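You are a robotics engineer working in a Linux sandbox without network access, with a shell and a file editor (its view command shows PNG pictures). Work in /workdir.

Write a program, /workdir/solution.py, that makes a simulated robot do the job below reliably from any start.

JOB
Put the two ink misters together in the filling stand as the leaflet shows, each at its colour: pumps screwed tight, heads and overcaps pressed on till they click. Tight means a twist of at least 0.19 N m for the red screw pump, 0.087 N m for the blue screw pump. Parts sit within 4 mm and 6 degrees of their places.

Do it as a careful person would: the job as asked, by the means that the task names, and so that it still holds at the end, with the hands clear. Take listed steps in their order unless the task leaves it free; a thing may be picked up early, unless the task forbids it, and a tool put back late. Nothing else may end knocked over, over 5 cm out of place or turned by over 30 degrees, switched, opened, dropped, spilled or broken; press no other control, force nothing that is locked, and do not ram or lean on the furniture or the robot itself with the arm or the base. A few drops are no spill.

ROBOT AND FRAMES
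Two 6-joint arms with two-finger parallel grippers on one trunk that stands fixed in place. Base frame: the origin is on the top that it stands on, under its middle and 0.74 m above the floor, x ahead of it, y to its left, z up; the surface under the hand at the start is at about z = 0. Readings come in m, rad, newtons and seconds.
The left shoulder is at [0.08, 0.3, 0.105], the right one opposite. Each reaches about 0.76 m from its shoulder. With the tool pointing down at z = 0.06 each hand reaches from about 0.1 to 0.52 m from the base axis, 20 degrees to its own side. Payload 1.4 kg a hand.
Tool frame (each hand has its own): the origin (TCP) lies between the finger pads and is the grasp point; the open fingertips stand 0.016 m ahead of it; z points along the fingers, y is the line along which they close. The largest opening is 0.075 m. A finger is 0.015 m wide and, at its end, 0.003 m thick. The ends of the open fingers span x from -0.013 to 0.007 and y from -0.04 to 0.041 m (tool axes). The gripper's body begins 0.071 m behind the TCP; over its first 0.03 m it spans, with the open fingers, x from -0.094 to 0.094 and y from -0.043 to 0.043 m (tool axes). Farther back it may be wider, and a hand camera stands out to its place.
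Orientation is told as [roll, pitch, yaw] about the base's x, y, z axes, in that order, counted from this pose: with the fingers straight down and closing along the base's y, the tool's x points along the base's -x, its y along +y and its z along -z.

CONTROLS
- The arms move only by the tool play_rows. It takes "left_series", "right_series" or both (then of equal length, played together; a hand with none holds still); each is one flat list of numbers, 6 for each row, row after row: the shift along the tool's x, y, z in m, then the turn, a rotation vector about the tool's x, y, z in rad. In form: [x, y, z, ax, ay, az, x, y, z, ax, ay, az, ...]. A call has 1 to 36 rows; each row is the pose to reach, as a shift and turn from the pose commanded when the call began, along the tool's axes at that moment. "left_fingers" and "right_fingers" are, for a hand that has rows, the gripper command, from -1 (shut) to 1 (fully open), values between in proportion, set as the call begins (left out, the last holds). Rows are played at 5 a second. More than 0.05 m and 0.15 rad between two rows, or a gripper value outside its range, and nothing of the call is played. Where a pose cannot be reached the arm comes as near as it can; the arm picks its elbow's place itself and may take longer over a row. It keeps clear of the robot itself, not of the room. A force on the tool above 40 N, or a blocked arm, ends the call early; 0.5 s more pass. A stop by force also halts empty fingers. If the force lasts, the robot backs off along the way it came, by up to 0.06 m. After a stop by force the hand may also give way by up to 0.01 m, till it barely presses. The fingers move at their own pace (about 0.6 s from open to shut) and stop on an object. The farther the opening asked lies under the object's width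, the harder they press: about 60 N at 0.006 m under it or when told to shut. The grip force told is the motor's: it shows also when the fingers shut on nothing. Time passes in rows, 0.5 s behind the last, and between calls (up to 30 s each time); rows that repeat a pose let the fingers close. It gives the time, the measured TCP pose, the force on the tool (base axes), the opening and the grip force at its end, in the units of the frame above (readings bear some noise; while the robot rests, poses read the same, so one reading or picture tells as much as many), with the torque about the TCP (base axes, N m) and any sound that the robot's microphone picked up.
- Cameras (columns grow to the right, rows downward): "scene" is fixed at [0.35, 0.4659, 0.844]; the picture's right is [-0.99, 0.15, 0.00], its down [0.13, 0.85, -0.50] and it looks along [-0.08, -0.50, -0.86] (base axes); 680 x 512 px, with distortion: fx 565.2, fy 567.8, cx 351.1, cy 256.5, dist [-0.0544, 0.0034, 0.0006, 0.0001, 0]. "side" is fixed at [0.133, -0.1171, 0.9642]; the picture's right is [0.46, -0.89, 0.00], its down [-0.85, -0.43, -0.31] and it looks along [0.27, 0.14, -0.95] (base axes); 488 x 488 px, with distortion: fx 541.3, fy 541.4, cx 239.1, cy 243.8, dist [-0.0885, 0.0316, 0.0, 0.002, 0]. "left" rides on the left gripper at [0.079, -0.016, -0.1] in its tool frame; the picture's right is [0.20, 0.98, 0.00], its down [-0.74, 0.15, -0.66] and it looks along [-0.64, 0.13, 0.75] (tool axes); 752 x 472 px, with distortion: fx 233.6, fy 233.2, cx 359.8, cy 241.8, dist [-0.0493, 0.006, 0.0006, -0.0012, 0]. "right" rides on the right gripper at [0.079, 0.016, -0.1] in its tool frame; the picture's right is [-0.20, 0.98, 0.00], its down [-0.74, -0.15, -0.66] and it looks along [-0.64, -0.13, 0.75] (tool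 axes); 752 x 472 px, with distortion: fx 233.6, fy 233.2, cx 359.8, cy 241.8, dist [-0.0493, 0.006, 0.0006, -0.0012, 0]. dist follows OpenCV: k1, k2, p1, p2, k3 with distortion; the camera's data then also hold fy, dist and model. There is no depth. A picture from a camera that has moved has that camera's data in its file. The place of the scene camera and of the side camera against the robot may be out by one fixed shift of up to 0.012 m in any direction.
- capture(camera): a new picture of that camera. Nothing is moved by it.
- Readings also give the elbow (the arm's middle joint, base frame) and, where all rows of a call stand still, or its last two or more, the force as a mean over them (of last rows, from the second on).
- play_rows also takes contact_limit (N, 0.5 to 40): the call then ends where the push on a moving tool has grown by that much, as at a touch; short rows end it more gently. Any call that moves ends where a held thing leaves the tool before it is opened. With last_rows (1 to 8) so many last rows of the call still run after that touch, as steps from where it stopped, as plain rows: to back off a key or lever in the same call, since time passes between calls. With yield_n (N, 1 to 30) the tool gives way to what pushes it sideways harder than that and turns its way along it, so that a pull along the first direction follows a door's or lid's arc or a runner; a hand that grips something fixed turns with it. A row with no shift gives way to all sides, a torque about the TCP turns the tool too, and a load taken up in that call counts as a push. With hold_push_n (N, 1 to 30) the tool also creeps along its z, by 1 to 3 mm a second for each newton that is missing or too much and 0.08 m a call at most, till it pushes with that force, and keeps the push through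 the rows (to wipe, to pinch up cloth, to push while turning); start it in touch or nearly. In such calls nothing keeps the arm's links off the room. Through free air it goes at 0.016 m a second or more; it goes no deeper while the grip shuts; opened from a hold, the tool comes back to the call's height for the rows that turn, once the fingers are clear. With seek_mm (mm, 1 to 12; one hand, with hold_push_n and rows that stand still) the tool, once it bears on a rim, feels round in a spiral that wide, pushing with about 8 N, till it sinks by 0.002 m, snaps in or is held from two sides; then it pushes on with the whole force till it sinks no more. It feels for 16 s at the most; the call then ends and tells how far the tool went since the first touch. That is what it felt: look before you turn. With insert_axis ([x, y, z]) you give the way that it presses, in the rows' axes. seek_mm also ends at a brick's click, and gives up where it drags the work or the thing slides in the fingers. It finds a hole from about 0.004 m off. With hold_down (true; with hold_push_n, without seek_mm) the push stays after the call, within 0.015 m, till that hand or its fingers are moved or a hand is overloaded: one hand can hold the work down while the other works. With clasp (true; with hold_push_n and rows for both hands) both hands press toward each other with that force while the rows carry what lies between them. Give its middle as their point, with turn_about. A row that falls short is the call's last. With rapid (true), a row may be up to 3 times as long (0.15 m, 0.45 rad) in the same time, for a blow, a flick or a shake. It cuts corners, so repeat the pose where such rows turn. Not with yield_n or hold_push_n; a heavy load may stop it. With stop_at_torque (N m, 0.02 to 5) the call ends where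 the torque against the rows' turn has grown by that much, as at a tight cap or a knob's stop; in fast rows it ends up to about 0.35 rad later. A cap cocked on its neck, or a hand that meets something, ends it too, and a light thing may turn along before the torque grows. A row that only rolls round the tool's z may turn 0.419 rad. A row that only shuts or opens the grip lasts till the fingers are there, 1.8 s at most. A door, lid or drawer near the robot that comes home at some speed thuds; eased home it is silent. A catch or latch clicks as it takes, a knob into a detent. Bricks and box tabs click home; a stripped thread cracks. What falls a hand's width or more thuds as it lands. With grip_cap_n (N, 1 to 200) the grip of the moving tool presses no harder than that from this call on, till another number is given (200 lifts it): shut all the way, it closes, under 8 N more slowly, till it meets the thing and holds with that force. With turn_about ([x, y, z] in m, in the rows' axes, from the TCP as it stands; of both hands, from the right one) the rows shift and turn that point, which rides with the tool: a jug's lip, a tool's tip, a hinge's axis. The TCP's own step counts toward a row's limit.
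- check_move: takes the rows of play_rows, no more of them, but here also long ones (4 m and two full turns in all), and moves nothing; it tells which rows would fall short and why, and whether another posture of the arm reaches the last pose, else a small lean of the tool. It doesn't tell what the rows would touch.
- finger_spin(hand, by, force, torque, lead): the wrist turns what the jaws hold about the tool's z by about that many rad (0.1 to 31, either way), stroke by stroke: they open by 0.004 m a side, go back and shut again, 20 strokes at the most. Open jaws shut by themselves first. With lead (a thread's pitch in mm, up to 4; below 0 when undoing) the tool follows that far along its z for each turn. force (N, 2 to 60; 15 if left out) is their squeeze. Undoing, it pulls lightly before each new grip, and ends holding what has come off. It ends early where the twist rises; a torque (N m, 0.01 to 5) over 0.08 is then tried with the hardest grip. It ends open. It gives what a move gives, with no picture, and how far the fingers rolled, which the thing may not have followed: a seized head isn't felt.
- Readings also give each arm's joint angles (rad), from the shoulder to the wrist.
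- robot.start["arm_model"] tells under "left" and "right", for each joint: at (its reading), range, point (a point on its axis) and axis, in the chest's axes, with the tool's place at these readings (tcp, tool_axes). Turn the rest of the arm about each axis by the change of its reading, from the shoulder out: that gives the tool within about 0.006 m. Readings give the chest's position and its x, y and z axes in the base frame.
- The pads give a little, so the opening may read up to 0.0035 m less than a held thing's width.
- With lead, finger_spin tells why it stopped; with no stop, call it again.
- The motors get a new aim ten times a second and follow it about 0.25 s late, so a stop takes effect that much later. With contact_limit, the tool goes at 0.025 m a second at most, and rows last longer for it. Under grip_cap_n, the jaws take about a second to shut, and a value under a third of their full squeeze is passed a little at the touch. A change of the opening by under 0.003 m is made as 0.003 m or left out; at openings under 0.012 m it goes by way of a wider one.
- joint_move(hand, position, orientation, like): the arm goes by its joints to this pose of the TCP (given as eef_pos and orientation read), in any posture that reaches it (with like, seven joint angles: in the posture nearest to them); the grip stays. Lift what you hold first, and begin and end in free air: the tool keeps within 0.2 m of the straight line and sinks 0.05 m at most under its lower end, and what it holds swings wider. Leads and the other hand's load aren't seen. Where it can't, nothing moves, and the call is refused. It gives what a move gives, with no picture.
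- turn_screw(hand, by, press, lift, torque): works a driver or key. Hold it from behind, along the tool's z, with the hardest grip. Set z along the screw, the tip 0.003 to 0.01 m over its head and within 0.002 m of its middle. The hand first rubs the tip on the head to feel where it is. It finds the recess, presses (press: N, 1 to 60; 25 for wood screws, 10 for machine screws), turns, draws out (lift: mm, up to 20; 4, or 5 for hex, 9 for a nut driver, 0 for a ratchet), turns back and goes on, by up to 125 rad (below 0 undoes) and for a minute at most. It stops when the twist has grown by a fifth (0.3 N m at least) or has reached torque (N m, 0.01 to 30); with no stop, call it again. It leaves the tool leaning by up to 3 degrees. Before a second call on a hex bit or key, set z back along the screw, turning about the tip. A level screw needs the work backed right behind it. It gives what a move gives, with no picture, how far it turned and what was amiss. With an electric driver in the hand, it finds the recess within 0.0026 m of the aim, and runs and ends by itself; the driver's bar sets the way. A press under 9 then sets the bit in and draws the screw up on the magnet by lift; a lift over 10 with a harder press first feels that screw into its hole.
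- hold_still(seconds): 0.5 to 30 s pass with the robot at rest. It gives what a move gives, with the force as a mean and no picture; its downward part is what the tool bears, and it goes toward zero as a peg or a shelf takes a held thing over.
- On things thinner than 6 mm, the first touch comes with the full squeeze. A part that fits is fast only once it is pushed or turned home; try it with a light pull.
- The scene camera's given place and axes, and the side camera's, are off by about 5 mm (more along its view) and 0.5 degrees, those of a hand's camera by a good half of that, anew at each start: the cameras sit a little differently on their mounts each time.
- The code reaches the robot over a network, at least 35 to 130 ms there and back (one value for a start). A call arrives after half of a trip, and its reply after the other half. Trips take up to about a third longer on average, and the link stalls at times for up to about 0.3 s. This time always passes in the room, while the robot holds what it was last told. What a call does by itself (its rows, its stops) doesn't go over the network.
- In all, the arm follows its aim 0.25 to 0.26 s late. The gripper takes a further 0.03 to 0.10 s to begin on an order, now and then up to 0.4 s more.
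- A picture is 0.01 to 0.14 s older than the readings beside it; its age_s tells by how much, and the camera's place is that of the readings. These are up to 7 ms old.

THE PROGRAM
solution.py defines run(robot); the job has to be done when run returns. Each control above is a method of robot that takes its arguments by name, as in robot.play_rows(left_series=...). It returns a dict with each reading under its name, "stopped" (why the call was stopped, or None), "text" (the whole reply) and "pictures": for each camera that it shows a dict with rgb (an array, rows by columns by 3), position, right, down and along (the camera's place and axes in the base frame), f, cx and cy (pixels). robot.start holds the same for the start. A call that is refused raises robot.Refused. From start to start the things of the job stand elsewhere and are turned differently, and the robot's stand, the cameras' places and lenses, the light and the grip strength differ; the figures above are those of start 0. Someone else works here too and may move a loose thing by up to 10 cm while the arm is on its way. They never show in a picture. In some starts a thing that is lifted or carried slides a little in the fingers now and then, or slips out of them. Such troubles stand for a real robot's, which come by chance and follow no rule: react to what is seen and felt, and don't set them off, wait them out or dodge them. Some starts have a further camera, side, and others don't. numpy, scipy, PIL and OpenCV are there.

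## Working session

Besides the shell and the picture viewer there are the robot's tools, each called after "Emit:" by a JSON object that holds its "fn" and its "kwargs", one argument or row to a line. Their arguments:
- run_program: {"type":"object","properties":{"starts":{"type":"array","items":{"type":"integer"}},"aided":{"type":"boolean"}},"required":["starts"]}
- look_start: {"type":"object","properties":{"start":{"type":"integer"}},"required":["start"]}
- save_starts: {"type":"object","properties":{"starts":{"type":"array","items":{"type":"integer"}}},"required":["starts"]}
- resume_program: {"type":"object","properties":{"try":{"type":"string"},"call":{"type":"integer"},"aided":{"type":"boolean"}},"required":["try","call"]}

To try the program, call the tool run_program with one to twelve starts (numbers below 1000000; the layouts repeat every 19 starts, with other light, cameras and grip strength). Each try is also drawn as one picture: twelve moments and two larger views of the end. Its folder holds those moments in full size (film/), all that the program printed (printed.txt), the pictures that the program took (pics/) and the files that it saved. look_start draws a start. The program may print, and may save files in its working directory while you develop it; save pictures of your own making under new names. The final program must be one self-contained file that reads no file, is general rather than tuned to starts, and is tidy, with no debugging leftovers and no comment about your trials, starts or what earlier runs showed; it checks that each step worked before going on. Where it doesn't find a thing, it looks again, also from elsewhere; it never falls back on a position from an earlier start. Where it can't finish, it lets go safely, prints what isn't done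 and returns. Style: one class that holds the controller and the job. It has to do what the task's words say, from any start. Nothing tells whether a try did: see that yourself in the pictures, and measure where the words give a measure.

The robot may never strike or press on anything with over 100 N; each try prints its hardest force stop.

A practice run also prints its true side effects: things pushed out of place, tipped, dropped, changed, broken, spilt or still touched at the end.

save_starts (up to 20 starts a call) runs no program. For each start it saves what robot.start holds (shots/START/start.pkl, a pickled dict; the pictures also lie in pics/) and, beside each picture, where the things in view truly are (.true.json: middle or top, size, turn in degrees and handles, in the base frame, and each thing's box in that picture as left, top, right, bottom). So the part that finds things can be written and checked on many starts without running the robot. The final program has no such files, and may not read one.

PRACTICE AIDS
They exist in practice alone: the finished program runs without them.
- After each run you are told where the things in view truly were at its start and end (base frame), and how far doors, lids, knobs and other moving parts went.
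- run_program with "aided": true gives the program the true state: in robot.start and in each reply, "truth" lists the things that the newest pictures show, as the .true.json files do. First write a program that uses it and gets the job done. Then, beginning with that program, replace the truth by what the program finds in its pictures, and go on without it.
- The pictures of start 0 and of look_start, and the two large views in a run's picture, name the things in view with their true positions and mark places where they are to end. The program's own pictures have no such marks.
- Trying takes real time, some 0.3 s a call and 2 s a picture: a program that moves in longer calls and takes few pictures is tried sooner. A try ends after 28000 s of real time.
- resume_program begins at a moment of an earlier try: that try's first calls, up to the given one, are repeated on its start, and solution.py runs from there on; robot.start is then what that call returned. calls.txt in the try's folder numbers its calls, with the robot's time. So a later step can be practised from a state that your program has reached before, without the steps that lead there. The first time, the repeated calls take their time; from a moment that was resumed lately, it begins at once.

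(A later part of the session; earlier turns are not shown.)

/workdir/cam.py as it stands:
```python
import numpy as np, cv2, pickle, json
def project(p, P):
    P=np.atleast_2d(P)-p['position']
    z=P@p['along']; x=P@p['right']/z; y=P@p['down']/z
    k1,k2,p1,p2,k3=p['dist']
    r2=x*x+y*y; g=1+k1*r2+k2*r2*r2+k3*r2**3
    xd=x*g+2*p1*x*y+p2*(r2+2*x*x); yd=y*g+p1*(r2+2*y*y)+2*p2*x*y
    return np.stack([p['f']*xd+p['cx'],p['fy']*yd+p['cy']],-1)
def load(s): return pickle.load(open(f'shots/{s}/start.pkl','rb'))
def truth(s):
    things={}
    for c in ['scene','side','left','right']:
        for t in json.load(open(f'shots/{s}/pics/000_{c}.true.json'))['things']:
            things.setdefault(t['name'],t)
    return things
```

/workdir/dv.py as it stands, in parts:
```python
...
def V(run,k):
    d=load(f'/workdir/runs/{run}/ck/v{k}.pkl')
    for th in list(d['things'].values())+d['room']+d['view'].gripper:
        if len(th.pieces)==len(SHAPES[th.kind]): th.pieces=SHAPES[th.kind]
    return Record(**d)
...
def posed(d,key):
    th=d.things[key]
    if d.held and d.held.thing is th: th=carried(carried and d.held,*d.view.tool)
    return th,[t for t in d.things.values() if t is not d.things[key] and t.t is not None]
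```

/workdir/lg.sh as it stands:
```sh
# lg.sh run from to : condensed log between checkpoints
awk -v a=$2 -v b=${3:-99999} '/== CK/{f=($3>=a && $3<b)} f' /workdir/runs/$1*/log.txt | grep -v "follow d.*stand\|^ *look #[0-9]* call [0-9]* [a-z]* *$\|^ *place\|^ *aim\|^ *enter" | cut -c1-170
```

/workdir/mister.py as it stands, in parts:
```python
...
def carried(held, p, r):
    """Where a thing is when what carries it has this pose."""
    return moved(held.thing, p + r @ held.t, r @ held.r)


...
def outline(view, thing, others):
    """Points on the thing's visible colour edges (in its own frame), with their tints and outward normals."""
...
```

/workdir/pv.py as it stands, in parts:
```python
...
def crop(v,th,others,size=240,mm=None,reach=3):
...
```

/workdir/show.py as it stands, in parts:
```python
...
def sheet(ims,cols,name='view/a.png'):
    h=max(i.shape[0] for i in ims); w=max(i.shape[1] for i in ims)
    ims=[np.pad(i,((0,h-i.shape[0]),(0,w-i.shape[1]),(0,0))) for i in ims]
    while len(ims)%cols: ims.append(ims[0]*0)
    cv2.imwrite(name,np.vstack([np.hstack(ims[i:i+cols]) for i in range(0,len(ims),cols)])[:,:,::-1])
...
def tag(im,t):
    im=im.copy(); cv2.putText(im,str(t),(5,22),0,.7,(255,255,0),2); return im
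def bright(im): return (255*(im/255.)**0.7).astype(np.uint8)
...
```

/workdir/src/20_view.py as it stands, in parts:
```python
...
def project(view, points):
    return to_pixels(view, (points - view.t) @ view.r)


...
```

View /workdir/runs/052_start30/film.png

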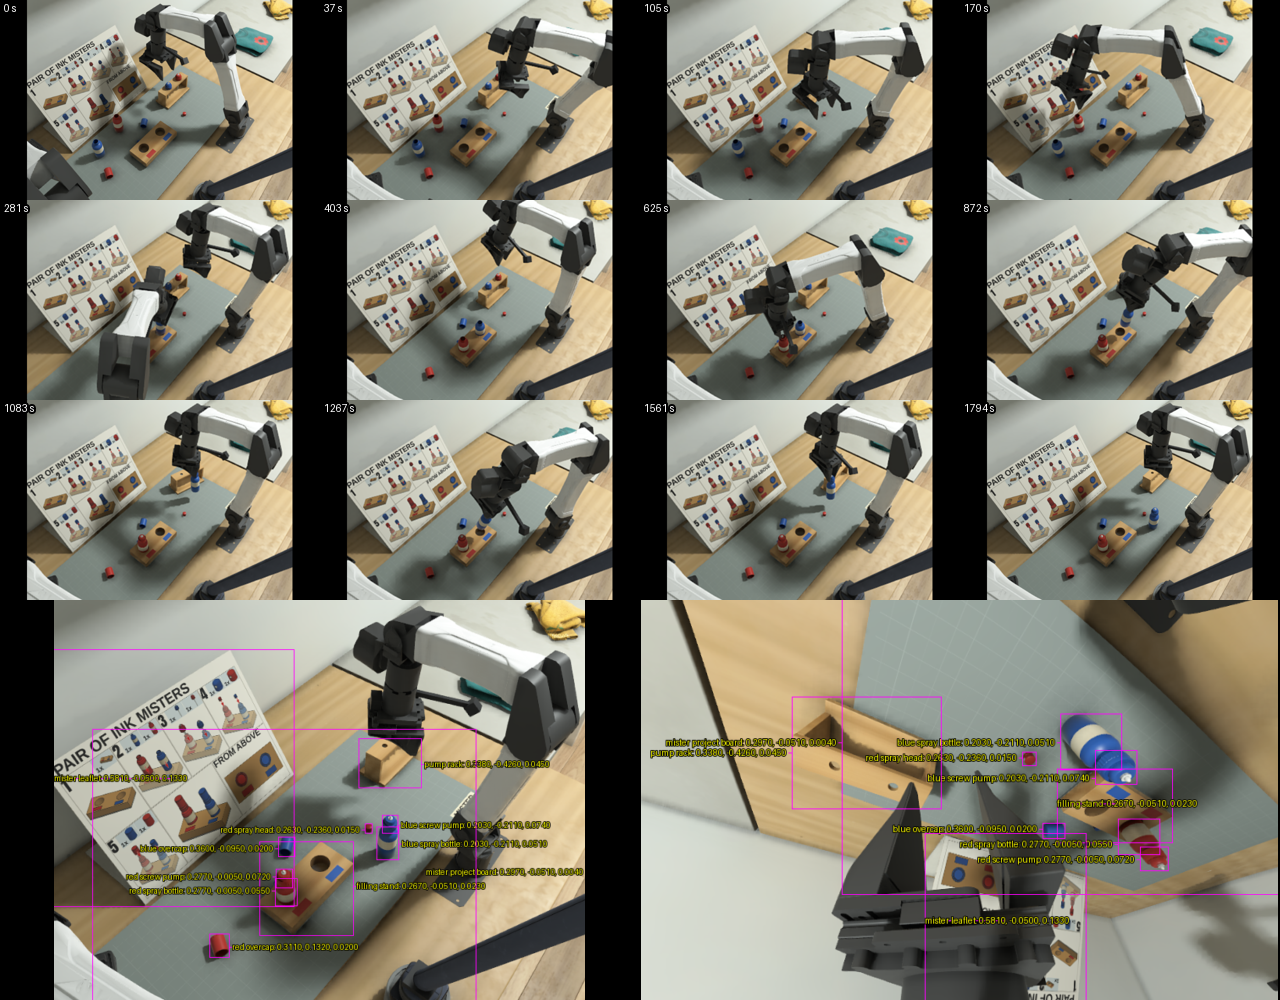

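```bash
cd /workdir && sh lg.sh 052_start31 240 600 | grep -v "^ *fly\|^ *glide\|look_at" | cut -c1-200 | head -150
```

```text
== CK 248 t=610 real 606 blue pump
 look #69 call 251 right  ['blue pump']
found blue pump [422.1 -46.8  82. ] t0.0 TRUE [422.3 -46.7  82.5] t0 y-90
pick blue_pump
 grip 255 left 0.035 p [420.3 -40.1 141.6] l33 F [ 3.4 -2.6  1. ] Mz -0.03 op 35.3 g0
 follow d [-0.  -0.1  0. ] sup 0.85 blue pump [422.1 -46.9  82. ] t0.0 TRUE [422.3 -46.7  82.5] t0 y-90
 follow d [0.2 0.2 0. ] sup 0.77 blue pump [422.3 -46.7  82. ] t0.0 TRUE [422.3 -46.7  82.5] t0 y-90
 follow d [0. 0. 0.] sup 0.52 0.51 blue pump [422.3 -46.7  82. ] t0.0 TRUE [422.3 -46.7  82.5] t0 y-90
 grip 264 left 0 18 p [417.3 -43.6 100.7] l30 F [ 2.  -2.3  0.8] Mz 0.0 op 26.2 g15
== CK 266 t=653 real 648 blue pump
put
   hold SLID [ 3.3 -0.4 -0.5] [ 0. 14.  0.] sup 0.59 0.60 0.72 0.48 0.15 /62 blue pump [329.4  97.7 178.2] t14.6 TRUE [332.3  95.3 179.5] t0 y-89
   follow d [-0.  -0.1  0. ] sup 0.72 blue bottle [333.4  96.4  12. ] t0.0 TRUE [334.3  96.3  12. ] t0 y51
   hold sup 0.70 /67 blue pump [333.2  97.8 166.9] t1.0 TRUE [339.3  89.  168.9] t15 y-90
   follow d [0.  0.1 0. ] sup 0.81 blue bottle [333.4  96.5  12. ] t0.0 TRUE [334.3  96.3  12. ] t0 y51
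  swing 274 left [52.2  0.4 63.5] 0.01487 p [330.2 100.  170.7] l42 F [-0.5 -0.4 -0.6] Mz 0.0 op 26.2 g15
   hold sup 0.70 /67 blue pump [335.2  96.2 151.4] t1.7 TRUE [340.3  87.9 154.1] t12 y-90
   follow d [-0.1 -0.   0. ] sup 0.75 blue bottle [333.3  96.5  12. ] t0.0 TRUE [334.3  96.3  12. ] t0 y51
   hold sup 0.61 0.64 0.64 0.09 0.24 /63 blue pump [334.5  96.1 105.2] t1.3 TRUE [340.3  86.7 107.9] t16 y-90
   follow d [0. 0. 0.] sup 0.51 0.58 blue bottle [333.3  96.5  12. ] t0.0 TRUE [327.9  95.3  14.4] t8 y56
!!  the blue bottle isn't seen where it was
recover
== CK 282 t=704 real 717 blue pump
sweep
 look #83 call 290 left  ['blue bottle']
found blue bottle [334.5  95.8  12. ] t0.0 TRUE [335.3  96.3  12. ] t0 y55
put
   hold sup 0.68 0.71 0.68 0.18 0.01 /67 blue pump [332.6  98.3 187.5] t0.2 TRUE [340.7  91.2 189.9] t15 y-71
   follow d [-0.1  0.3  0. ] sup 0.83 blue bottle [334.4  96.1  12. ] t0.1 TRUE [335.3  96.3  12. ] t0 y55
   hold sup 0.66 0.66 0.66 0.14 0.03 /65 blue pump [332.9  97.6 167.1] t1.0 TRUE [341.7  90.2 169.9] t15 y-71
   follow d [ 0.  -0.1  0. ] sup 0.81 blue bottle [334.4  96.   12. ] t0.1 TRUE [335.3  96.3  12. ] t0 y55
  swing 311 left [52.1  0.9 63.8] 0.01511 p [328.2  97.7 172.1] l43 F [0.7 0.1 0.1] Mz 0.01 op 26.2 g15
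   hold sup 0.71 /67 blue pump [334.8  96.  153. ] t1.5 TRUE [342.5  89.7 155.1] t13 y-71
   follow d [-0.1  0.1  0. ] sup 0.81 blue bottle [334.3  96.1  12. ] t0.1 TRUE [335.3  96.3  12. ] t0 y55
   hold sup 0.68 0.67 0.68 0.19 0.23 /61 blue pump [335.1  96.4 104.5] t1.2 TRUE [343.8  89.  106.9] t16 y-71
   follow d [0. 0. 0.] sup 0.58 0.62 blue bottle [334.3  96.1  12. ] t0.1 TRUE [326.4  90.7  14.4] t8 y49
!!  the blue bottle isn't seen where it was
recover
== CK 319 t=794 real 834 blue pump
found blue bottle [334.4  94.7  12. ] t0.0 TRUE [335.1  95.3  12. ] t0 y50
put
   hold sup 0.67 0.67 0.66 0.22 0.03 /63 blue pump [333.7  93.1 178.5] t1.0 TRUE [342.6  89.2 181. ] t14 y-51
   follow d [0.1 0.1 0. ] sup 0.86 blue bottle [334.6  94.8  12. ] t0.0 TRUE [335.1  95.3  12. ] t0 y50
   hold sup 0.64 0.67 0.68 0.23 0.02 /65 blue pump [333.4  96.2 166.6] t1.2 TRUE [343.   90.7 168.9] t16 y-51
   follow d [-0.1  0.2  0. ] sup 0.85 blue bottle [334.5  95.   12. ] t0.0 TRUE [335.1  95.3  12. ] t0 y50
  swing 333 left [52.1  0.5 64.3] 0.01458 p [329.1  95.1 170.2] l43 F [-1.5  1.4 -0.4] Mz 0.01 op 25.5 g15
   hold sup 0.69 0.69 0.67 0.23 0.03 /65 blue pump [335.4  94.2 150.5] t1.6 TRUE [344.6  90.2 153. ] t14 y-51
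   follow d [-0. -0.  0.] sup 0.82 blue bottle [334.5  94.9  12. ] t0.0 TRUE [335.1  95.3  12. ] t0 y50
   hold sup 0.64 0.61 0.61 0.13 0.06 /60 blue pump [334.9  94.6 104.6] t1.2 TRUE [345.   89.7 106.9] t16 y-51
   follow d [0. 0. 0.] sup 0.56 0.61 blue bottle [334.5  94.9  12. ] t0.0 TRUE [326.1  90.8  14.4] t8 y48
!!  the blue bottle isn't seen where it was
recover
== CK 341 t=859 real 913 blue pump
sweep
 look #107 call 349 left  ['blue bottle']
found blue bottle [334.6  94.9  12. ] t0.0 TRUE [335.1  95.3  12. ] t0 y49
put
   hold sup 0.68 0.73 0.76 0.15 0.07 /65 blue pump [333.8  93.4 178.6] t0.7 TRUE [339.4  90.8 179.4] t7 y-50
   follow d [-0.1 -0.   0. ] sup 0.87 blue bottle [334.5  94.9  12. ] t0.0 TRUE [335.1  95.3  12. ] t0 y49
   hold sup 0.75 /63 blue pump [333.1  95.1 166.8] t1.0 TRUE [339.8  91.4 167.3] t9 y-50
   follow d [-0.   0.1  0. ] sup 0.85 blue bottle [334.5  95.   12. ] t0.0 TRUE [335.1  95.3  12. ] t0 y49
  swing 377 left [52.4  0.2 64.7] 0.01479 p [329.1  93.5 179.4] l44 F [-1.7  1.9  3.8] Mz 0.03 op 25.5 g15
  swing 379 left [52.4  0.2 64.7] -0.008 p [327.8  94.6 187.7] l45 F [ 0.1 -0.1 -0.4] Mz 0.04 op 25.5 g15
   hold sup 0.74 /65 blue pump [335.5  93.5 167.6] t1.4 TRUE [341.8  90.4 168.3] t9 y-50
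   follow d [-0.9  0.   0. ] sup 0.87 blue bottle [333.6  95.   12. ] t0.0 TRUE [334.1  95.3  12. ] t0 y50
   hold sup 0.74 /65 blue pump [330.8  96.  167. ] t1.1 TRUE [337.8  92.4 168.3] t9 y-50
   follow d [-0.1 -0.   0. ] sup 0.83 blue bottle [333.5  95.   12. ] t0.0 TRUE [334.1  95.3  12. ] t0 y50
  swing 384 left [52.4  0.5 64.9] 0.01503 p [328.   94.3 179.9] l44 F [-1.9  1.4  2.4] Mz -0.01 op 25.5 g14
  swing 386 left [52.4  0.5 64.9] -0.008 p [326.9  95.5 187.9] l45 F [ 0.6 -0.9 -0.1] Mz -0.01 op 25.5 g14
   hold sup 0.76 /62 blue pump [334.2  93.6 167.5] t1.5 TRUE [340.8  90.4 169.3] t9 y-50
   follow d [-0.5  0.2  0. ] sup 0.87 blue bottle [333.   95.1  12. ] t0.0 TRUE [333.1  95.3  12. ] t0 y51
   hold sup 0.75 /62 blue pump [334.   96.1 167.3] t1.0 TRUE [340.8  92.4 168.3] t9 y-50
   follow d [-0.  0.  0.] sup 0.87 blue bottle [333.   95.1  12. ] t0.0 TRUE [333.1  95.3  12. ] t0 y51
  swing 392 left [52.4  0.1 64.9] 0.01532 p [328.5  94.3 171.5] l43 F [-2.2  0.2  0.2] Mz -0.02 op 25.5 g15
   hold sup 0.76 /65 blue pump [335.8  94.1 151.2] t1.7 TRUE [341.2  92.  152.4] t6 y-50
   follow d [-0. -0.  0.] sup 0.82 blue bottle [333.   95.1  12. ] t0.0 TRUE [333.1  95.3  12. ] t0 y51
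   hold SLID [ 1.4 -0.4  0.8] [0.1 0.7 0. ] sup 0.39 0.58 0.60 0.19 0.11 /63 blue pump [334.9  94.2 104.7] t1.0 TRUE [344.5  89.5 106.1] t13 y-50
   follow d [0. 0. 0.] sup 0.54 0.60 blue bottle [333.   95.1  12. ] t0.0 TRUE [326.2  90.8  14.4] t8 y49
!!  the blue bottle isn't seen where it was
recover
== CK 400 t=1001 real 1090 blue pump
sweep
 look #132 call 408 left  ['blue bottle']
found blue bottle [334.5  95.   12. ] t0.0 TRUE [335.2  95.2  12. ] t0 y49
put
   hold sup 0.55 0.61 0.66 0.17 0.13 /65 blue pump [327.5 100.6 180.5] t1.4 TRUE [337.1  95.7 181.2] t11 y-54
   follow d [0.1 0.5 0. ] sup 0.87 blue bottle [334.6  95.5  12. ] t0.0 TRUE [335.2  95.2  12. ] t0 y49
   hold sup 0.57 0.62 0.65 0.13 0.11 /65 blue pump [332.7  95.2 166.4] t0.8 TRUE [343.4  89.2 167.1] t13 y-54
   follow d [ 0. -0.  0.] sup 0.86 blue bottle [334.6  95.5  12. ] t0.0 TRUE [335.2  95.2  12. ] t0 y49
  swing 430 left [54.7  0.2 66.2] 0.01439 p [327.9  94.8 173.6] l43 F [-0.8  0.6 -0.8] Mz 0.04 op 25.5 g14
   hold sup 0.58 0.65 0.61 0.16 0.15 /63 blue pump [334.5  93.3 150.9] t1.8 TRUE [344.1  88.7 151.2] t11 y-54
   follow d [-0.  0.  0.] sup 0.84 blue bottle [334.6  95.5  12. ] t0.0 TRUE [335.2  95.2  12. ] t0 y49
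   hold sup 0.51 0.51 0.53 0.14 0.11 /56 blue pump [335.2  95.8 103.9] t1.0 TRUE [346.4  90.2 105.1] t13 y-54
   follow d [0. 0. 0.] sup 0.38 0.55 blue bottle [334.6  95.5  12. ] t0.0 TRUE [328.5  95.5  14.4] t8 y52
!!  the blue bottle isn't seen where it was
recover
== CK 437 t=1081 real 1200 blue pump
sweep
 look #148 call 445 left  ['blue bottle']
found blue bottle [333.3  96.5  13.7] t1.0 TRUE [335.1  96.   12. ] t0 y52
put
  [460 play_rows] stopped in row 12 (left hand): the held thing left the tool; the commanded pose is now the measured one ['heard: thud', 'stopped in row 12 (left hand): 
!!  the left arm was stopped: stopped in row 12 (left hand): the held thing left the tool; the commanded pose is now the measured one
recover
 release
  grip 461 left 0.043 p [330.  190.5 224.1] l38 F [-0.4 -0.2  0.4] Mz -0.01 op 42.7 g0
== CK 461 t=1121 real 1249 blue pump
 look #156 call 464 left  ['blue pump']
sweep
 look #159 call 470 left  ['blue pump']
found blue pump [333.8 170.   21.5] t90.0 TRUE [314.8 184.4  21. ] t90 y-171
pick blue_pump
 grip 502 left 0.035 p [256.6 370.  165.7] l3 F [ 0.6  0.7 -0.4] Mz 0.0 op 34.7 g0
 follow d [-0.   0.7  0. ] sup 0.80 blue pump [333.8 170.7  21.5] t90.0 TRUE [314.8 184.4  21. ] t90 y-171
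 follow d [0.  0.4 0. ] sup 0.85 blue pump [333.8 171.1  21.5] t90.0 TRUE [314.8 184.4  21. ] t90 y-171
 follow d [-0.2  0.6 -0. ] sup 0.79 blue pump [333.6 171.7  21.5] t90.0 TRUE [314.8 184.4  21. ] t90 y-171
 follow d [-0. -0.  0.] sup 0.77 blue pump [333.6 171.7  21.5] t90.0 TRUE [314.8 184.4  21. ] t90 y-171
 grip 514 left 0 18 p [335.5 168.1  27.9] l40 F [ 0.9 -0.7 -1.2] Mz -0.04 op 26.2 g16
== CK 516 t=1217 real 1337 blue pump
put
 set_aside
  hold sup 0.70 /48 blue pump [ 301.3 -155.9  112.3] t89.7 TRUE [ 285.6 -140.4  112. ] t90 y178
  hold sup 0.77 /47 blue pump [ 302.5 -158.1   40.2] t90.2 TRUE [ 286.6 -142.4   40. ] t90 y178
  release
   grip 525 left 0.043 p [ 302.3 -164.5   37. ] l41 F [-1.2  0.5  1.5] Mz -0.01 op 43.0 g0
== CK 526 t=1254 real 1378 blue pump
 look #182 call 528 left  ['blue pump']
found blue pump [ 303.6 -162.3   21.5] t90.0 TRUE [ 287.6 -144.4   21. ] t90 y178
pick blue_pump
 grip 532 right 0.043 p [ 268.1 -218.2  146.5] l34 F [1.4 0.4 1.4] Mz -0.02 op 43.0 g0
 follow d [ 0.1 -0.4  0. ] sup 0.74 blue pump [ 303.7 -162.7   21.5] t90.0 TRUE [ 287.6 -144.4   21. ] t90 y178
 follow d [0.4 0.7 0. ] sup 0.75 blue pump [ 304.1 -162.    21.5] t90.0 TRUE [ 287.6 -144.4   21. ] t90 y178
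 follow d [0.  0.6 0. ] sup 0.76 blue pump [ 304.2 -161.4   21.5] t90.0 TRUE [ 287.6 -144.4   21. ] t90 y178
 follow d [0.1 0.2 0. ] sup 0.70 blue pump [ 304.2 -161.2   21.5] t90.0 TRUE [ 287.6 -144.4   21. ] t90 y178
 grip 544 right 0 18 p [ 304.3 -174.7   29.1] l10 F [0.5 1.2 0.2] Mz -0.02 op 25.9 g16
== CK 546 t=1308 real 1418 blue pump
put
   look #189 call 548 right UNGAUGED 
   hold sup 0.65 0.64 0.65 0.36 0.06 /61 blue pump [332.2  99.1 187.1] t1.1 TRUE [334.3  99.2 186.5] t1 y45
   follow d [0. 0. 0.] sup 0.65 blue bottle [333.3  96.5  13.7] t1.0 TRUE [335.1  96.   12. ] t0 y52
   look #190 call 553 right UNGAUGED 
   hold sup 0.71 /61 blue pump [332.9  96.7 165.1] t0.6 TRUE [333.1  98.  165.5] t0 y46
   follow d [0. 0. 0.] sup 0.45 0.55 blue bottle [333.3  96.5  13.7] t1.0 TRUE [335.1  96.   12. ] t0 y52
!!  the blue bottle isn't seen where it was
recover
== CK 554 t=1337 real 1446 blue pump
found blue bottle [335.8  95.8  12. ] t0.0 TRUE [335.1  96.4  12. ] t0 y52
put
   look #192 call 558 right UNGAUGED 
   hold SLID [3.7 0.2 0.6] [-0.   1.1  0. ] sup 0.22 0.69 0.68 0.55 0.28 /61 blue pump [339.4  96.9 178.1] t1.7 TRUE [340.5  98.8 178.5] t2 y48
```

```bash
cd /workdir && sh lg.sh 052_start29 60 160 | cut -c1-200 | head -90
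```

```text
== CK 68 t=147 real 166 red bottle
== CK 68 t=147 real 166 blue bottle
pick blue_bottle
 grip 69 left 0.05 p [324.3  48.5 132.7] l19 F [-1.4  1.5 -0.2] Mz 0.07 op 50.0 g0
 fly 70 left . p [347.9 250.7 126.8] l19 F [1.2 0.7 1. ] Mz 0.02 op 50.0 g0
 follow d [-0.2 -0.2  0. ] sup 0.91 blue bottle [347.6 249.2   8. ] t0.0 TRUE [348.2 249.1   8. ] t0 y-33
 glide 72 err [ 0.5 -1.1  1. ] p [346.5 249.2 119.1] l20 F [ 1.7 -1.1  0.7] Mz 0.02 op 50.0 g0
 follow d [-0.  0.  0.] sup 0.91 blue bottle [347.6 249.2   8. ] t0.0 TRUE [348.2 249.1   8. ] t0 y-33
 glide 76 err [-1.1 -0.1 -1.6] p [345.  249.8  68.4] l20 F [ 0.3 -0.6  1.5] Mz 0.02 op 50.0 g0
 follow d [ 0.3  0.1 -0. ] sup 0.79 blue bottle [347.9 249.3   8. ] t0.0 TRUE [348.2 249.1   8. ] t0 y-33
 grip 78 left 0 20 p [345.5 249.7  68.2] l20 F [ 0.2 -0.7  2.3] Mz 0.0 op 34.2 g18
 glide 80 err [ 0.4  0.1 -1. ] p [346.  249.8 123.8] l20 F [-0.3 -0.4 -1. ] Mz -0.02 op 34.2 g18
== CK 80 t=176 real 194 blue bottle
put
  DROP ('bottle', 'blue') carry 0.36 p [326.5 176.1 140.5] l21 F [-1.7  0.7 -0.2] Mz 0.06 op 34.2 g18
  grip 82 left 0.046 p [326.8 175.5 140.1] l21 F [-1.2  0.6 -1.4] Mz 0.02 op 46.2 g0
  grip 83 left 0 20 p [326.8 175.2 140.3] l21 F [-1.   0.6 -1.3] Mz -0.02 op 0.0 g26
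!!  dropped
recover
 release
  grip 84 left 0.05 p [327.1 175.1 140.7] l21 F [-0.8  1.   0.1] Mz 0.0 op 50.3 g0
== CK 84 t=185 real 202 blue bottle
look_at [328.9 174.1 144. ]
 fly 86 left . p [322.3 170.7 190.8] l33 F [ 1.1  0.3 -0.4] Mz -0.02 op 50.3 g0
 look #30 call 87 left  ['blue bottle']
look_at [414.9 156.9  17. ]
 fly 88 left . p [413.5 210.  146.2] l35 F [-0.1 -1.1  1. ] Mz 0.01 op 50.3 g0
found blue bottle [344.3 168.6  25. ] t90.0 TRUE [395.8 202.   25.8] t91 y-103
pick blue_bottle
 grip 90 left 0.05 p [413.1 209.2 145.5] l35 F [-0.3 -0.1 -0.1] Mz 0.03 op 50.3 g0
 fly 91 left . p [400.2 158.9  90.4] l1 F [1.  0.1 1. ] Mz 0.0 op 50.3 g0
 follow d [ 0.2 -0.1 -0. ] sup 0.81 blue bottle [344.5 168.5  25. ] t90.0 TRUE [395.8 202.   25.8] t91 y-103
 glide 93 err [-1.   1.8 -0.6] p [400.5 158.4  65.4] l0 F [0.  0.4 1.2] Mz 0.0 op 50.3 g0
 follow d [-0.3 -0.3 -0. ] sup 0.76 blue bottle [344.2 168.2  25. ] t90.0 TRUE [395.8 202.   25.8] t91 y-103
 glide 97 err [ 0.4 -1.1  2.4] p [401.8 155.9  31.6] l0 F [0.1 0.7 1.4] Mz -0.03 op 50.3 g0
 follow d [0. 0. 0.] sup 0.30 0.31 blue bottle [344.2 168.2  25. ] t90.0 TRUE [395.8 202.   25.8] t91 y-103
!!  the blue bottle isn't seen where it was
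recover
 push 99 left . 0 p [402.  156.3  32. ] l0 F [ 0.7 -0.5  0.2] Mz 0.02 op 50.3 g0
 grip 100 left 0.0503 p [402.  156.3  32. ] l0 F [ 0.4 -0.4  0.1] Mz 0.02 op 50.3 g0
 glide 101 err [-1.2  0.4 -0.8] p [400.8 156.8  83.2] l0 F [-0.2  0.1 -1.9] Mz 0.01 op 50.3 g0
== CK 101 t=232 real 243 blue bottle
look_at [406.7 155.8  25. ]
 fly 102 left . p [260.7 357.9 166.9] l2 F [0.4 0.3 0.9] Mz 0.0 op 50.3 g0
 fly 103 right . p [377.  102.3 149.3] l33 F [-2.7 -2.8 -1.5] Mz 0.03 op 75.0 g0
look_at [406.8 156.   25. ]
 fly 105 right . p [ 260.  -356.2  163.2] l1 F [1.1 1.  0.7] Mz -0.02 op 75.0 g0
 fly 106 left . p [386.4 212.9 147.4] l33 F [-2.1  0.2 -1.2] Mz 0.01 op 50.3 g0
found blue bottle [344.4 168.3  25. ] t90.0 TRUE [395.8 202.   25.8] t91 y-103
pick blue_bottle
 grip 108 left 0.05 p [388.3 211.8 148. ] l33 F [-2.   0.2 -1.9] Mz 0.02 op 50.3 g0
 fly 109 left . p [399.4 157.7  93.3] l10 F [-0.4 -0.1  1.2] Mz 0.0 op 50.3 g0
 follow d [ 0.  0. -0.] sup 0.78 blue bottle [344.4 168.3  25. ] t90.0 TRUE [395.8 202.   25.8] t91 y-103
 glide 111 err [2.1 0.1 1.3] p [402.7 156.6  67.1] l11 F [0.7 0.9 0.5] Mz -0.03 op 50.3 g0
 follow d [-0.2 -0.1 -0. ] sup 0.71 blue bottle [344.2 168.3  25. ] t90.0 TRUE [395.8 202.   25.8] t91 y-103
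 glide 116 err [ 0.6 -0.6  2.1] p [401.3 156.7  30.7] l10 F [-0.3 -0.4  0.7] Mz 0.03 op 50.3 g0
 follow d [0. 0. 0.] sup 0.04 0.05 blue bottle [344.2 168.3  25. ] t90.0 TRUE [395.8 202.   25.8] t91 y-103
!!  the blue bottle isn't seen where it was
recover
 push 118 left . 0 p [401.1 156.3  29.8] l10 F [-0.2  0.  -0.7] Mz 0.01 op 50.3 g0
 grip 119 left 0.0503 p [401.2 156.3  29.9] l10 F [-1.2 -0.5 -1.1] Mz -0.01 op 50.3 g0
 glide 120 err [0.2 0.2 2.7] p [401.4 156.4  86.6] l10 F [ 0.4 -0.5 -1.2] Mz 0.0 op 50.3 g0
== CK 120 t=291 real 292 blue bottle
look_at [406.7 155.8  25. ]
 fly 121 left . p [259.1 360.6 167.6] l3 F [ 2.3 -0.8  1.2] Mz 0.03 op 50.3 g0
 fly 122 right . p [376.9 102.3 149.5] l34 F [-1.7 -2.7 -0.5] Mz 0.0 op 75.0 g0
look_at [406.7 155.8  25. ]
 fly 124 right . p [ 260.1 -356.1  163.8] l1 F [1.6 0.2 0.5] Mz -0.02 op 75.0 g0
 fly 125 left . p [386.2 213.1 148.3] l33 F [-2.6 -0.2 -1.3] Mz 0.02 op 50.3 g0
look_at [406.8 156.1  25. ]
 fly 127 left . p [392.6 148.9 162.5] l17 F [-2.9  2.2 -1.7] Mz -0.02 op 50.3 g0
found blue bottle [344.3 168.3  25. ] t90.0 TRUE [395.8 202.   25.8] t91 y-103
pick blue_bottle
 grip 129 left 0.05 p [393.3 149.1 162.8] l17 F [-1.7  2.  -1.4] Mz -0.04 op 50.3 g0
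 fly 130 left . p [399.3 156.6  86.7] l19 F [ 1.3 -0.4  0.6] Mz 0.01 op 50.3 g0
 follow d [ 0.1 -0.1  0. ] sup 0.76 blue bottle [344.4 168.3  25. ] t90.0 TRUE [395.8 202.   25.8] t91 y-103
 glide 132 err [ 0.8 -1.3  0.6] p [400.8 156.   66.2] l20 F [-0.5 -0.2  0.7] Mz 0.02 op 50.3 g0
 follow d [-0.2 -0.2 -0. ] sup 0.59 0.59 blue bottle [344.2 168.1  25. ] t90.0 TRUE [395.8 202.   25.8] t91 y-103
 glide 136 err [ 0.9 -0.4 -0.3] p [401.1 156.8  28.5] l20 F [ 0.5 -0.4  2. ] Mz -0.01 op 50.3 g0
 follow d [0. 0. 0.] sup 0.00 0.00 blue bottle [344.2 168.1  25. ] t90.0 TRUE [395.8 202.   25.8] t91 y-103
!!  the blue bottle isn't seen where it was
recover
 push 138 left . 0 p [401.4 156.6  28.9] l20 F [-0.7  0.6  0. ] Mz -0.01 op 50.3 g0
 grip 139 left 0.0503 p [401.7 157.4  28.9] l20 F [ 0.1 -0.2 -0.1] Mz -0.02 op 50.3 g0
 glide 140 err [ 0.7 -0.9  2.5] p [402.4 156.4  86.3] l21 F [ 0.3 -0.7 -1.1] Mz 0.01 op 50.3 g0
== CK 140 t=350 real 338 blue bottle
look_at [406.7 155.7  25. ]
 fly 141 left . p [400.3 208.4 146.5] l34 F [ 3.4 -1.   1.1] Mz 0.03 op 50.3 g0
look_at [406.7 155.7  25. ]
 fly 143 left . p [262.4 357.2 167.1] l2 F [0.5 0.1 0.9] Mz -0.05 op 50.3 g0
```

```bash
cd /workdir && cat dv.py; grep -n "look #" runs/052_start29/log.txt | sed -n 28,45p; grep "look #" runs/052_start31/log.txt | sed -n 68,80p
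```

```text
from devbase import *
import pv
from show import sheet,tag,bright
from pv import draw,crop,true_things
def V(run,k):
    d=load(f'/workdir/runs/{run}/ck/v{k}.pkl')
    for th in list(d['things'].values())+d['room']+d['view'].gripper:
        if len(th.pieces)==len(SHAPES[th.kind]): th.pieces=SHAPES[th.kind]
    return Record(**d)
def truth_of(d):
    T={t['name']:t for t in d.view.truth}
    return T
def TT(d,W):
    return true_things({t['name']:t for t in d.view.truth},W)
import re
def calls(run):
    return {int(m[2]):int(m[1]) for m in re.finditer(r'look #(\d+) call (\d+)',open(f'/workdir/runs/{run}/log.txt').read())}
def near(run,c):
    N=calls(run); return V(run,N[min(N,key=lambda k:(abs(k-c),k))])
def posed(d,key):
    th=d.things[key]
    if d.held and d.held.thing is th: th=carried(carried and d.held,*d.view.tool)
    return th,[t for t in d.things.values() if t is not d.things[key] and t.t is not None]
103: look #28 call 77 left  
106: look #29 call 79 left  
120: look #30 call 87 left  ['blue bottle']
123: look #31 call 89 left  
128: look #32 call 92 left  
132: look #33 call 96 left  
135: look #34 call 98 left  
146: look #35 call 104 right  
150: look #36 call 107 left  
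155: look #37 call 110 left  
159: look #38 call 115 left  
162: look #39 call 117 left  
173: look #40 call 123 right  
177: look #41 call 126 left  
180: look #42 call 128 left  
185: look #43 call 131 left  
189: look #44 call 135 left  
192: look #45 call 137 left  
 look #68 call 244 right  
 look #69 call 251 right  ['blue pump']
 look #70 call 254 left  
 look #71 call 257 left  
 look #72 call 261 left  
 look #73 call 263 left  
 look #74 call 265 left  
   look #75 call 268 left  
   look #76 call 273 left  
  look #77 call 275 left  
   look #78 call 276 left  
   look #79 call 281 left  
 look #80 call 284 left  
```

```bash
cd /workdir && cat show.py; sed -n 1,60p pv.py; cat > /tmp/x.py <<'E'
from dv import *
ims=[]
for k in (33,34,39,45):
    d=V('052_start29',k); th,o=posed(d,('bottle','blue'))
    im=bright(d.view.rgb).copy()
    e=outline(d.view,th,o+d.room)
    if e:
        for p in project(d.view,e.points@th.r.T+th.t): cv2.circle(im,tuple(int(round(x)) for x in p),1,(0,255,0),-1)
    ims.append(tag(im,str(k)))
sheet(ims,2)
E
sh py /tmp/x.py
```

```text
import sys,pickle,numpy as np,cv2
def sheet(ims,cols,name='view/a.png'):
    h=max(i.shape[0] for i in ims); w=max(i.shape[1] for i in ims)
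    ims=[np.pad(i,((0,h-i.shape[0]),(0,w-i.shape[1]),(0,0))) for i in ims]
    while len(ims)%cols: ims.append(ims[0]*0)
    cv2.imwrite(name,np.vstack([np.hstack(ims[i:i+cols]) for i in range(0,len(ims),cols)])[:,:,::-1])
def state(run): return pickle.load(open(f'/workdir/runs/{run}/state.pkl','rb'))
def tag(im,t):
    im=im.copy(); cv2.putText(im,str(t),(5,22),0,.7,(255,255,0),2); return im
def bright(im): return (255*(im/255.)**0.7).astype(np.uint8)
from mister import project,sample,unit,UP
def plane(v,o,ex,ey,xr,yr,px=8,step=5):
    xs=np.arange(xr[0],xr[1],1/px); ys=np.arange(yr[1],yr[0],-1/px)
    P=np.asarray(o)+(xs[None,:,None]*np.asarray(ex)+ys[:,None,None]*np.asarray(ey))/1000
    uv=project(v,P).astype(np.float32); im=bright(cv2.remap(v.rgb,uv,None,cv2.INTER_CUBIC)); ov=im.copy()
    for x in range(int(np.ceil(xr[0]/step))*step,xr[1],step):
        c=int(round((x-xr[0])*px)); cv2.line(ov,(c,0),(c,len(ys)),(255,255,0) if x%(2*step)==0 else (0,255,255),1)
    for y in range(int(np.ceil(yr[0]/step))*step,yr[1],step):
        c=int(round((yr[1]-y)*px)); cv2.line(ov,(0,c),(len(xs),c),(255,255,0) if y%(2*step)==0 else (0,255,255),1)
    im=cv2.addWeighted(im,.75,ov,.25,0)
    for x in range(int(np.ceil(xr[0]/step/2))*step*2,xr[1],step*2): cv2.putText(im,str(x),(int((x-xr[0])*px),12),0,.4,(0,0,0),1)
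    for y in range(int(np.ceil(yr[0]/step/2))*step*2,yr[1],step*2): cv2.putText(im,str(y),(0,int((yr[1]-y)*px)),0,.4,(0,0,0),1)
    return im
def elev(v,o,xr,yr,px=8):
    return plane(v,o,unit(np.cross(np.asarray(o)-v.t,UP)),UP,xr,yr,px)
from show import *
from mister import *
import cam,time
np.set_printoptions(precision=2,suppress=True,linewidth=200)
RUNS={0:'006_start0',11:'006_start11',12:'006_start12',**{k:f'023_start{k}' for k in range(1,9)}}
def tool_in(arm,view):
    e=arm.errors; r=view.r@(turn(e[33:])@view.shot.mount_r).T
    return view.t-r@(view.shot.mount_t+e[30:33]),r
def prep(s,V):
    for i,v in enumerate(V):
        v.number=i; v.smooth=blur(v.rgb,0.7); v.slack=0.5 if v.gauged else 3
        v.gripper=gripper_things(*tool_in(s['arms'][v.camera],v),v.opening)
    return V
def draw(v,things,k=1,im=None):
    im=cv2.resize(bright(v.rgb),None,fx=k,fy=k,interpolation=cv2.INTER_CUBIC) if im is None else im
    for th in things:
        for pc in th.pieces:
            c=(pc.points@th.r.T+th.t-v.t)@v.r
            if c[:,2].min()<0.01: continue
            ring=cv2.convexHull((c[:,:2]/c[:,2:]).astype(np.float32),returnPoints=False)[:,0]; c=c[np.r_[ring,ring[0]]]
            c=np.vstack([a+(b-a)*np.linspace(0,1,8)[:,None] for a,b in zip(c,c[1:])])
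            if np.abs(c[:,:2]/c[:,2:]).max()>4: continue
            cv2.polylines(im,[(((to_pixels(v,c)+.5)*k-.5)*8).astype(np.int32)],False,(255,255,0) if th.kind not in('finger','hand') else (0,255,0),1,cv2.LINE_AA,3)
    return im
def true_things(T,W=(0,0,0)):
    out={}
    for n,t in T.items():
        kind={'stand':'stand','bottle':'bottle','pump':'pump','head':'head','overcap':'cap','rack':'rack'}.get(n.split()[-1])
        if not kind: continue
        c=np.array(t['centre'])+W; r=about(2,np.radians(t['yaw']))@about(1,np.radians(t['tilt']))
        mid={'stand':15,'bottle':43,'pump':-16.5,'head':6.5,'cap':15.5,'rack':37}[kind]/1000
        col=n.split()[0] if kind not in('stand','rack') else None
        out[(kind,col)]=make_thing(kind,col,c-r[:,2]*mid,r)
    return out
def crop(v,th,others,size=240,mm=None,reach=3):
    P=np.vstack([pc.points for pc in th.pieces if pc.tint])@th.r.T+th.t; uv=project(v,P); c=(uv.min(0)+uv.max(0))/2; half=np.ptp(uv,axis=0).max()/2*1.25+5
    k=size/2/half; A=np.array([[k,0,size/2-k*c[0]],[0,k,size/2-k*c[1]]]); im=bright(cv2.warpAffine(v.rgb,A,(size,size),flags=cv2.INTER_CUBIC))
    e=outline(v,th,others)
    if e:
        px=project(v,e.points@th.r.T+th.t); d=find_edges(e,px,reach)
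        for p,n,x in zip(px,e.normals,d):
            a=tuple((p*k+A[:,2]).round().astype(int).tolist()); cv2.circle(im,a,1,(255,255,0) if x==x else (255,0,255),-1)
            if x==x: cv2.circle(im,tuple(((p+n*x)*k+A[:,2]).round().astype(int).tolist()),1,(0,255,0),-1)
    return tag(im,v.number)
def found(k):
    V,K=pickle.load(open(f'/tmp/found{k}.pkl','rb'))
    for th in K+[g for v in V for g in v.gripper]: th.pieces=SHAPES[th.kind]
    return V,K
```

View /workdir/view/a.png

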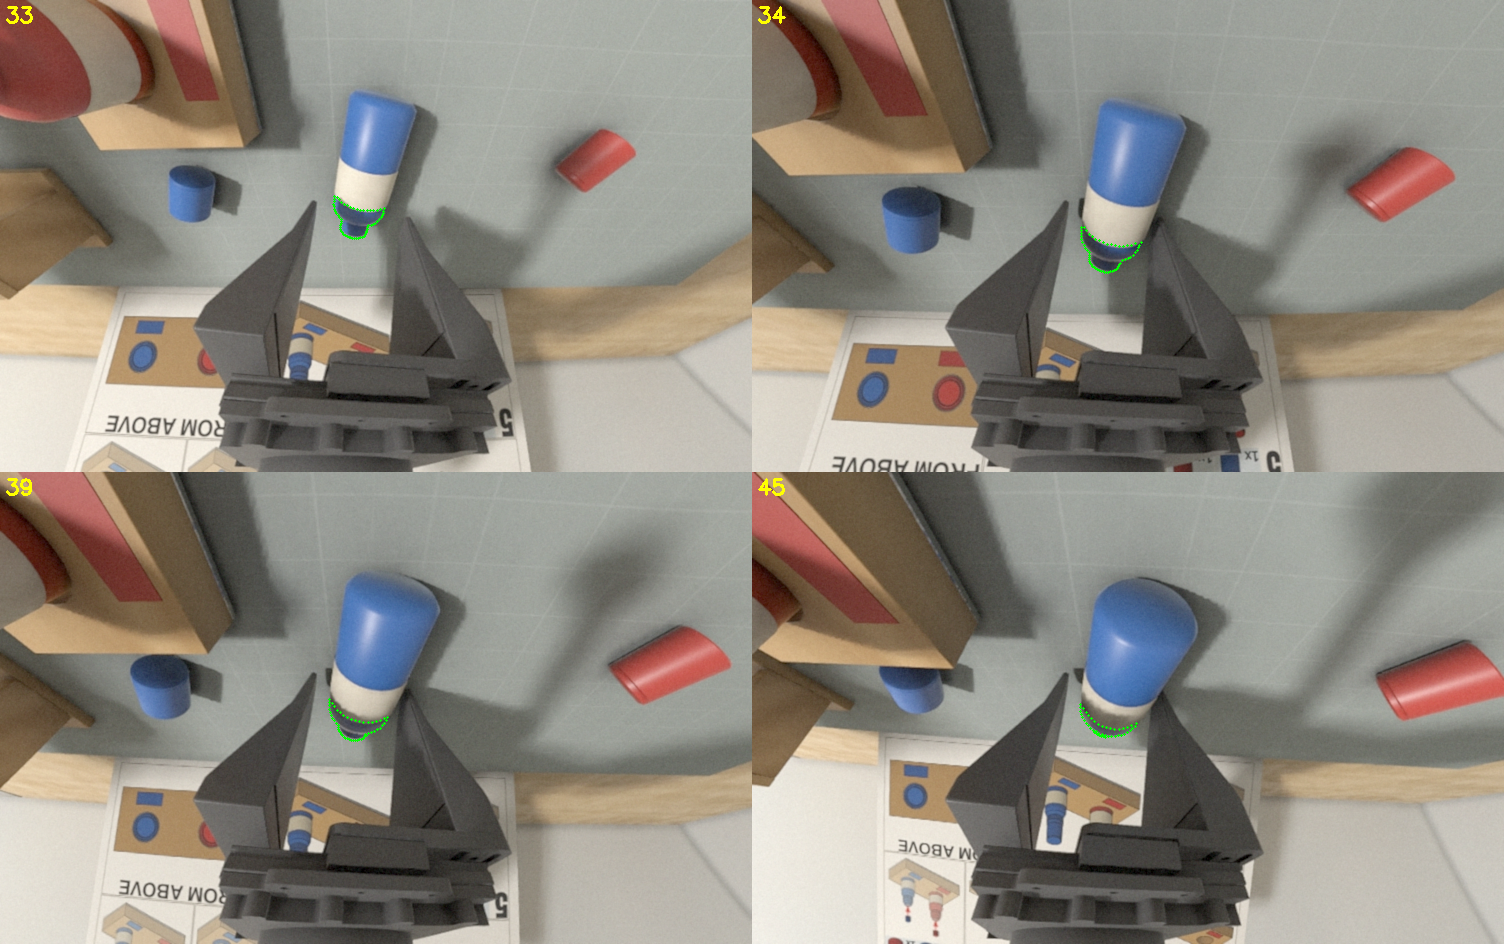

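```bash
cd /workdir && cat > /tmp/x.py <<'E'
from dv import *
ims=[]
for k in (72,73,74,75,76,78,79,80):
    d=V('052_start31',k); th,o=posed(d,('pump','blue'))
    if d.held: th=carried(d.held.seen,d.view.t,d.view.r) if hasattr(d.held,'seen') else th
    ims.append(crop(d.view,th,o+d.room,size=380))
sheet(ims,4)
E
sh py /tmp/x.py
```

```text
(no output)
```

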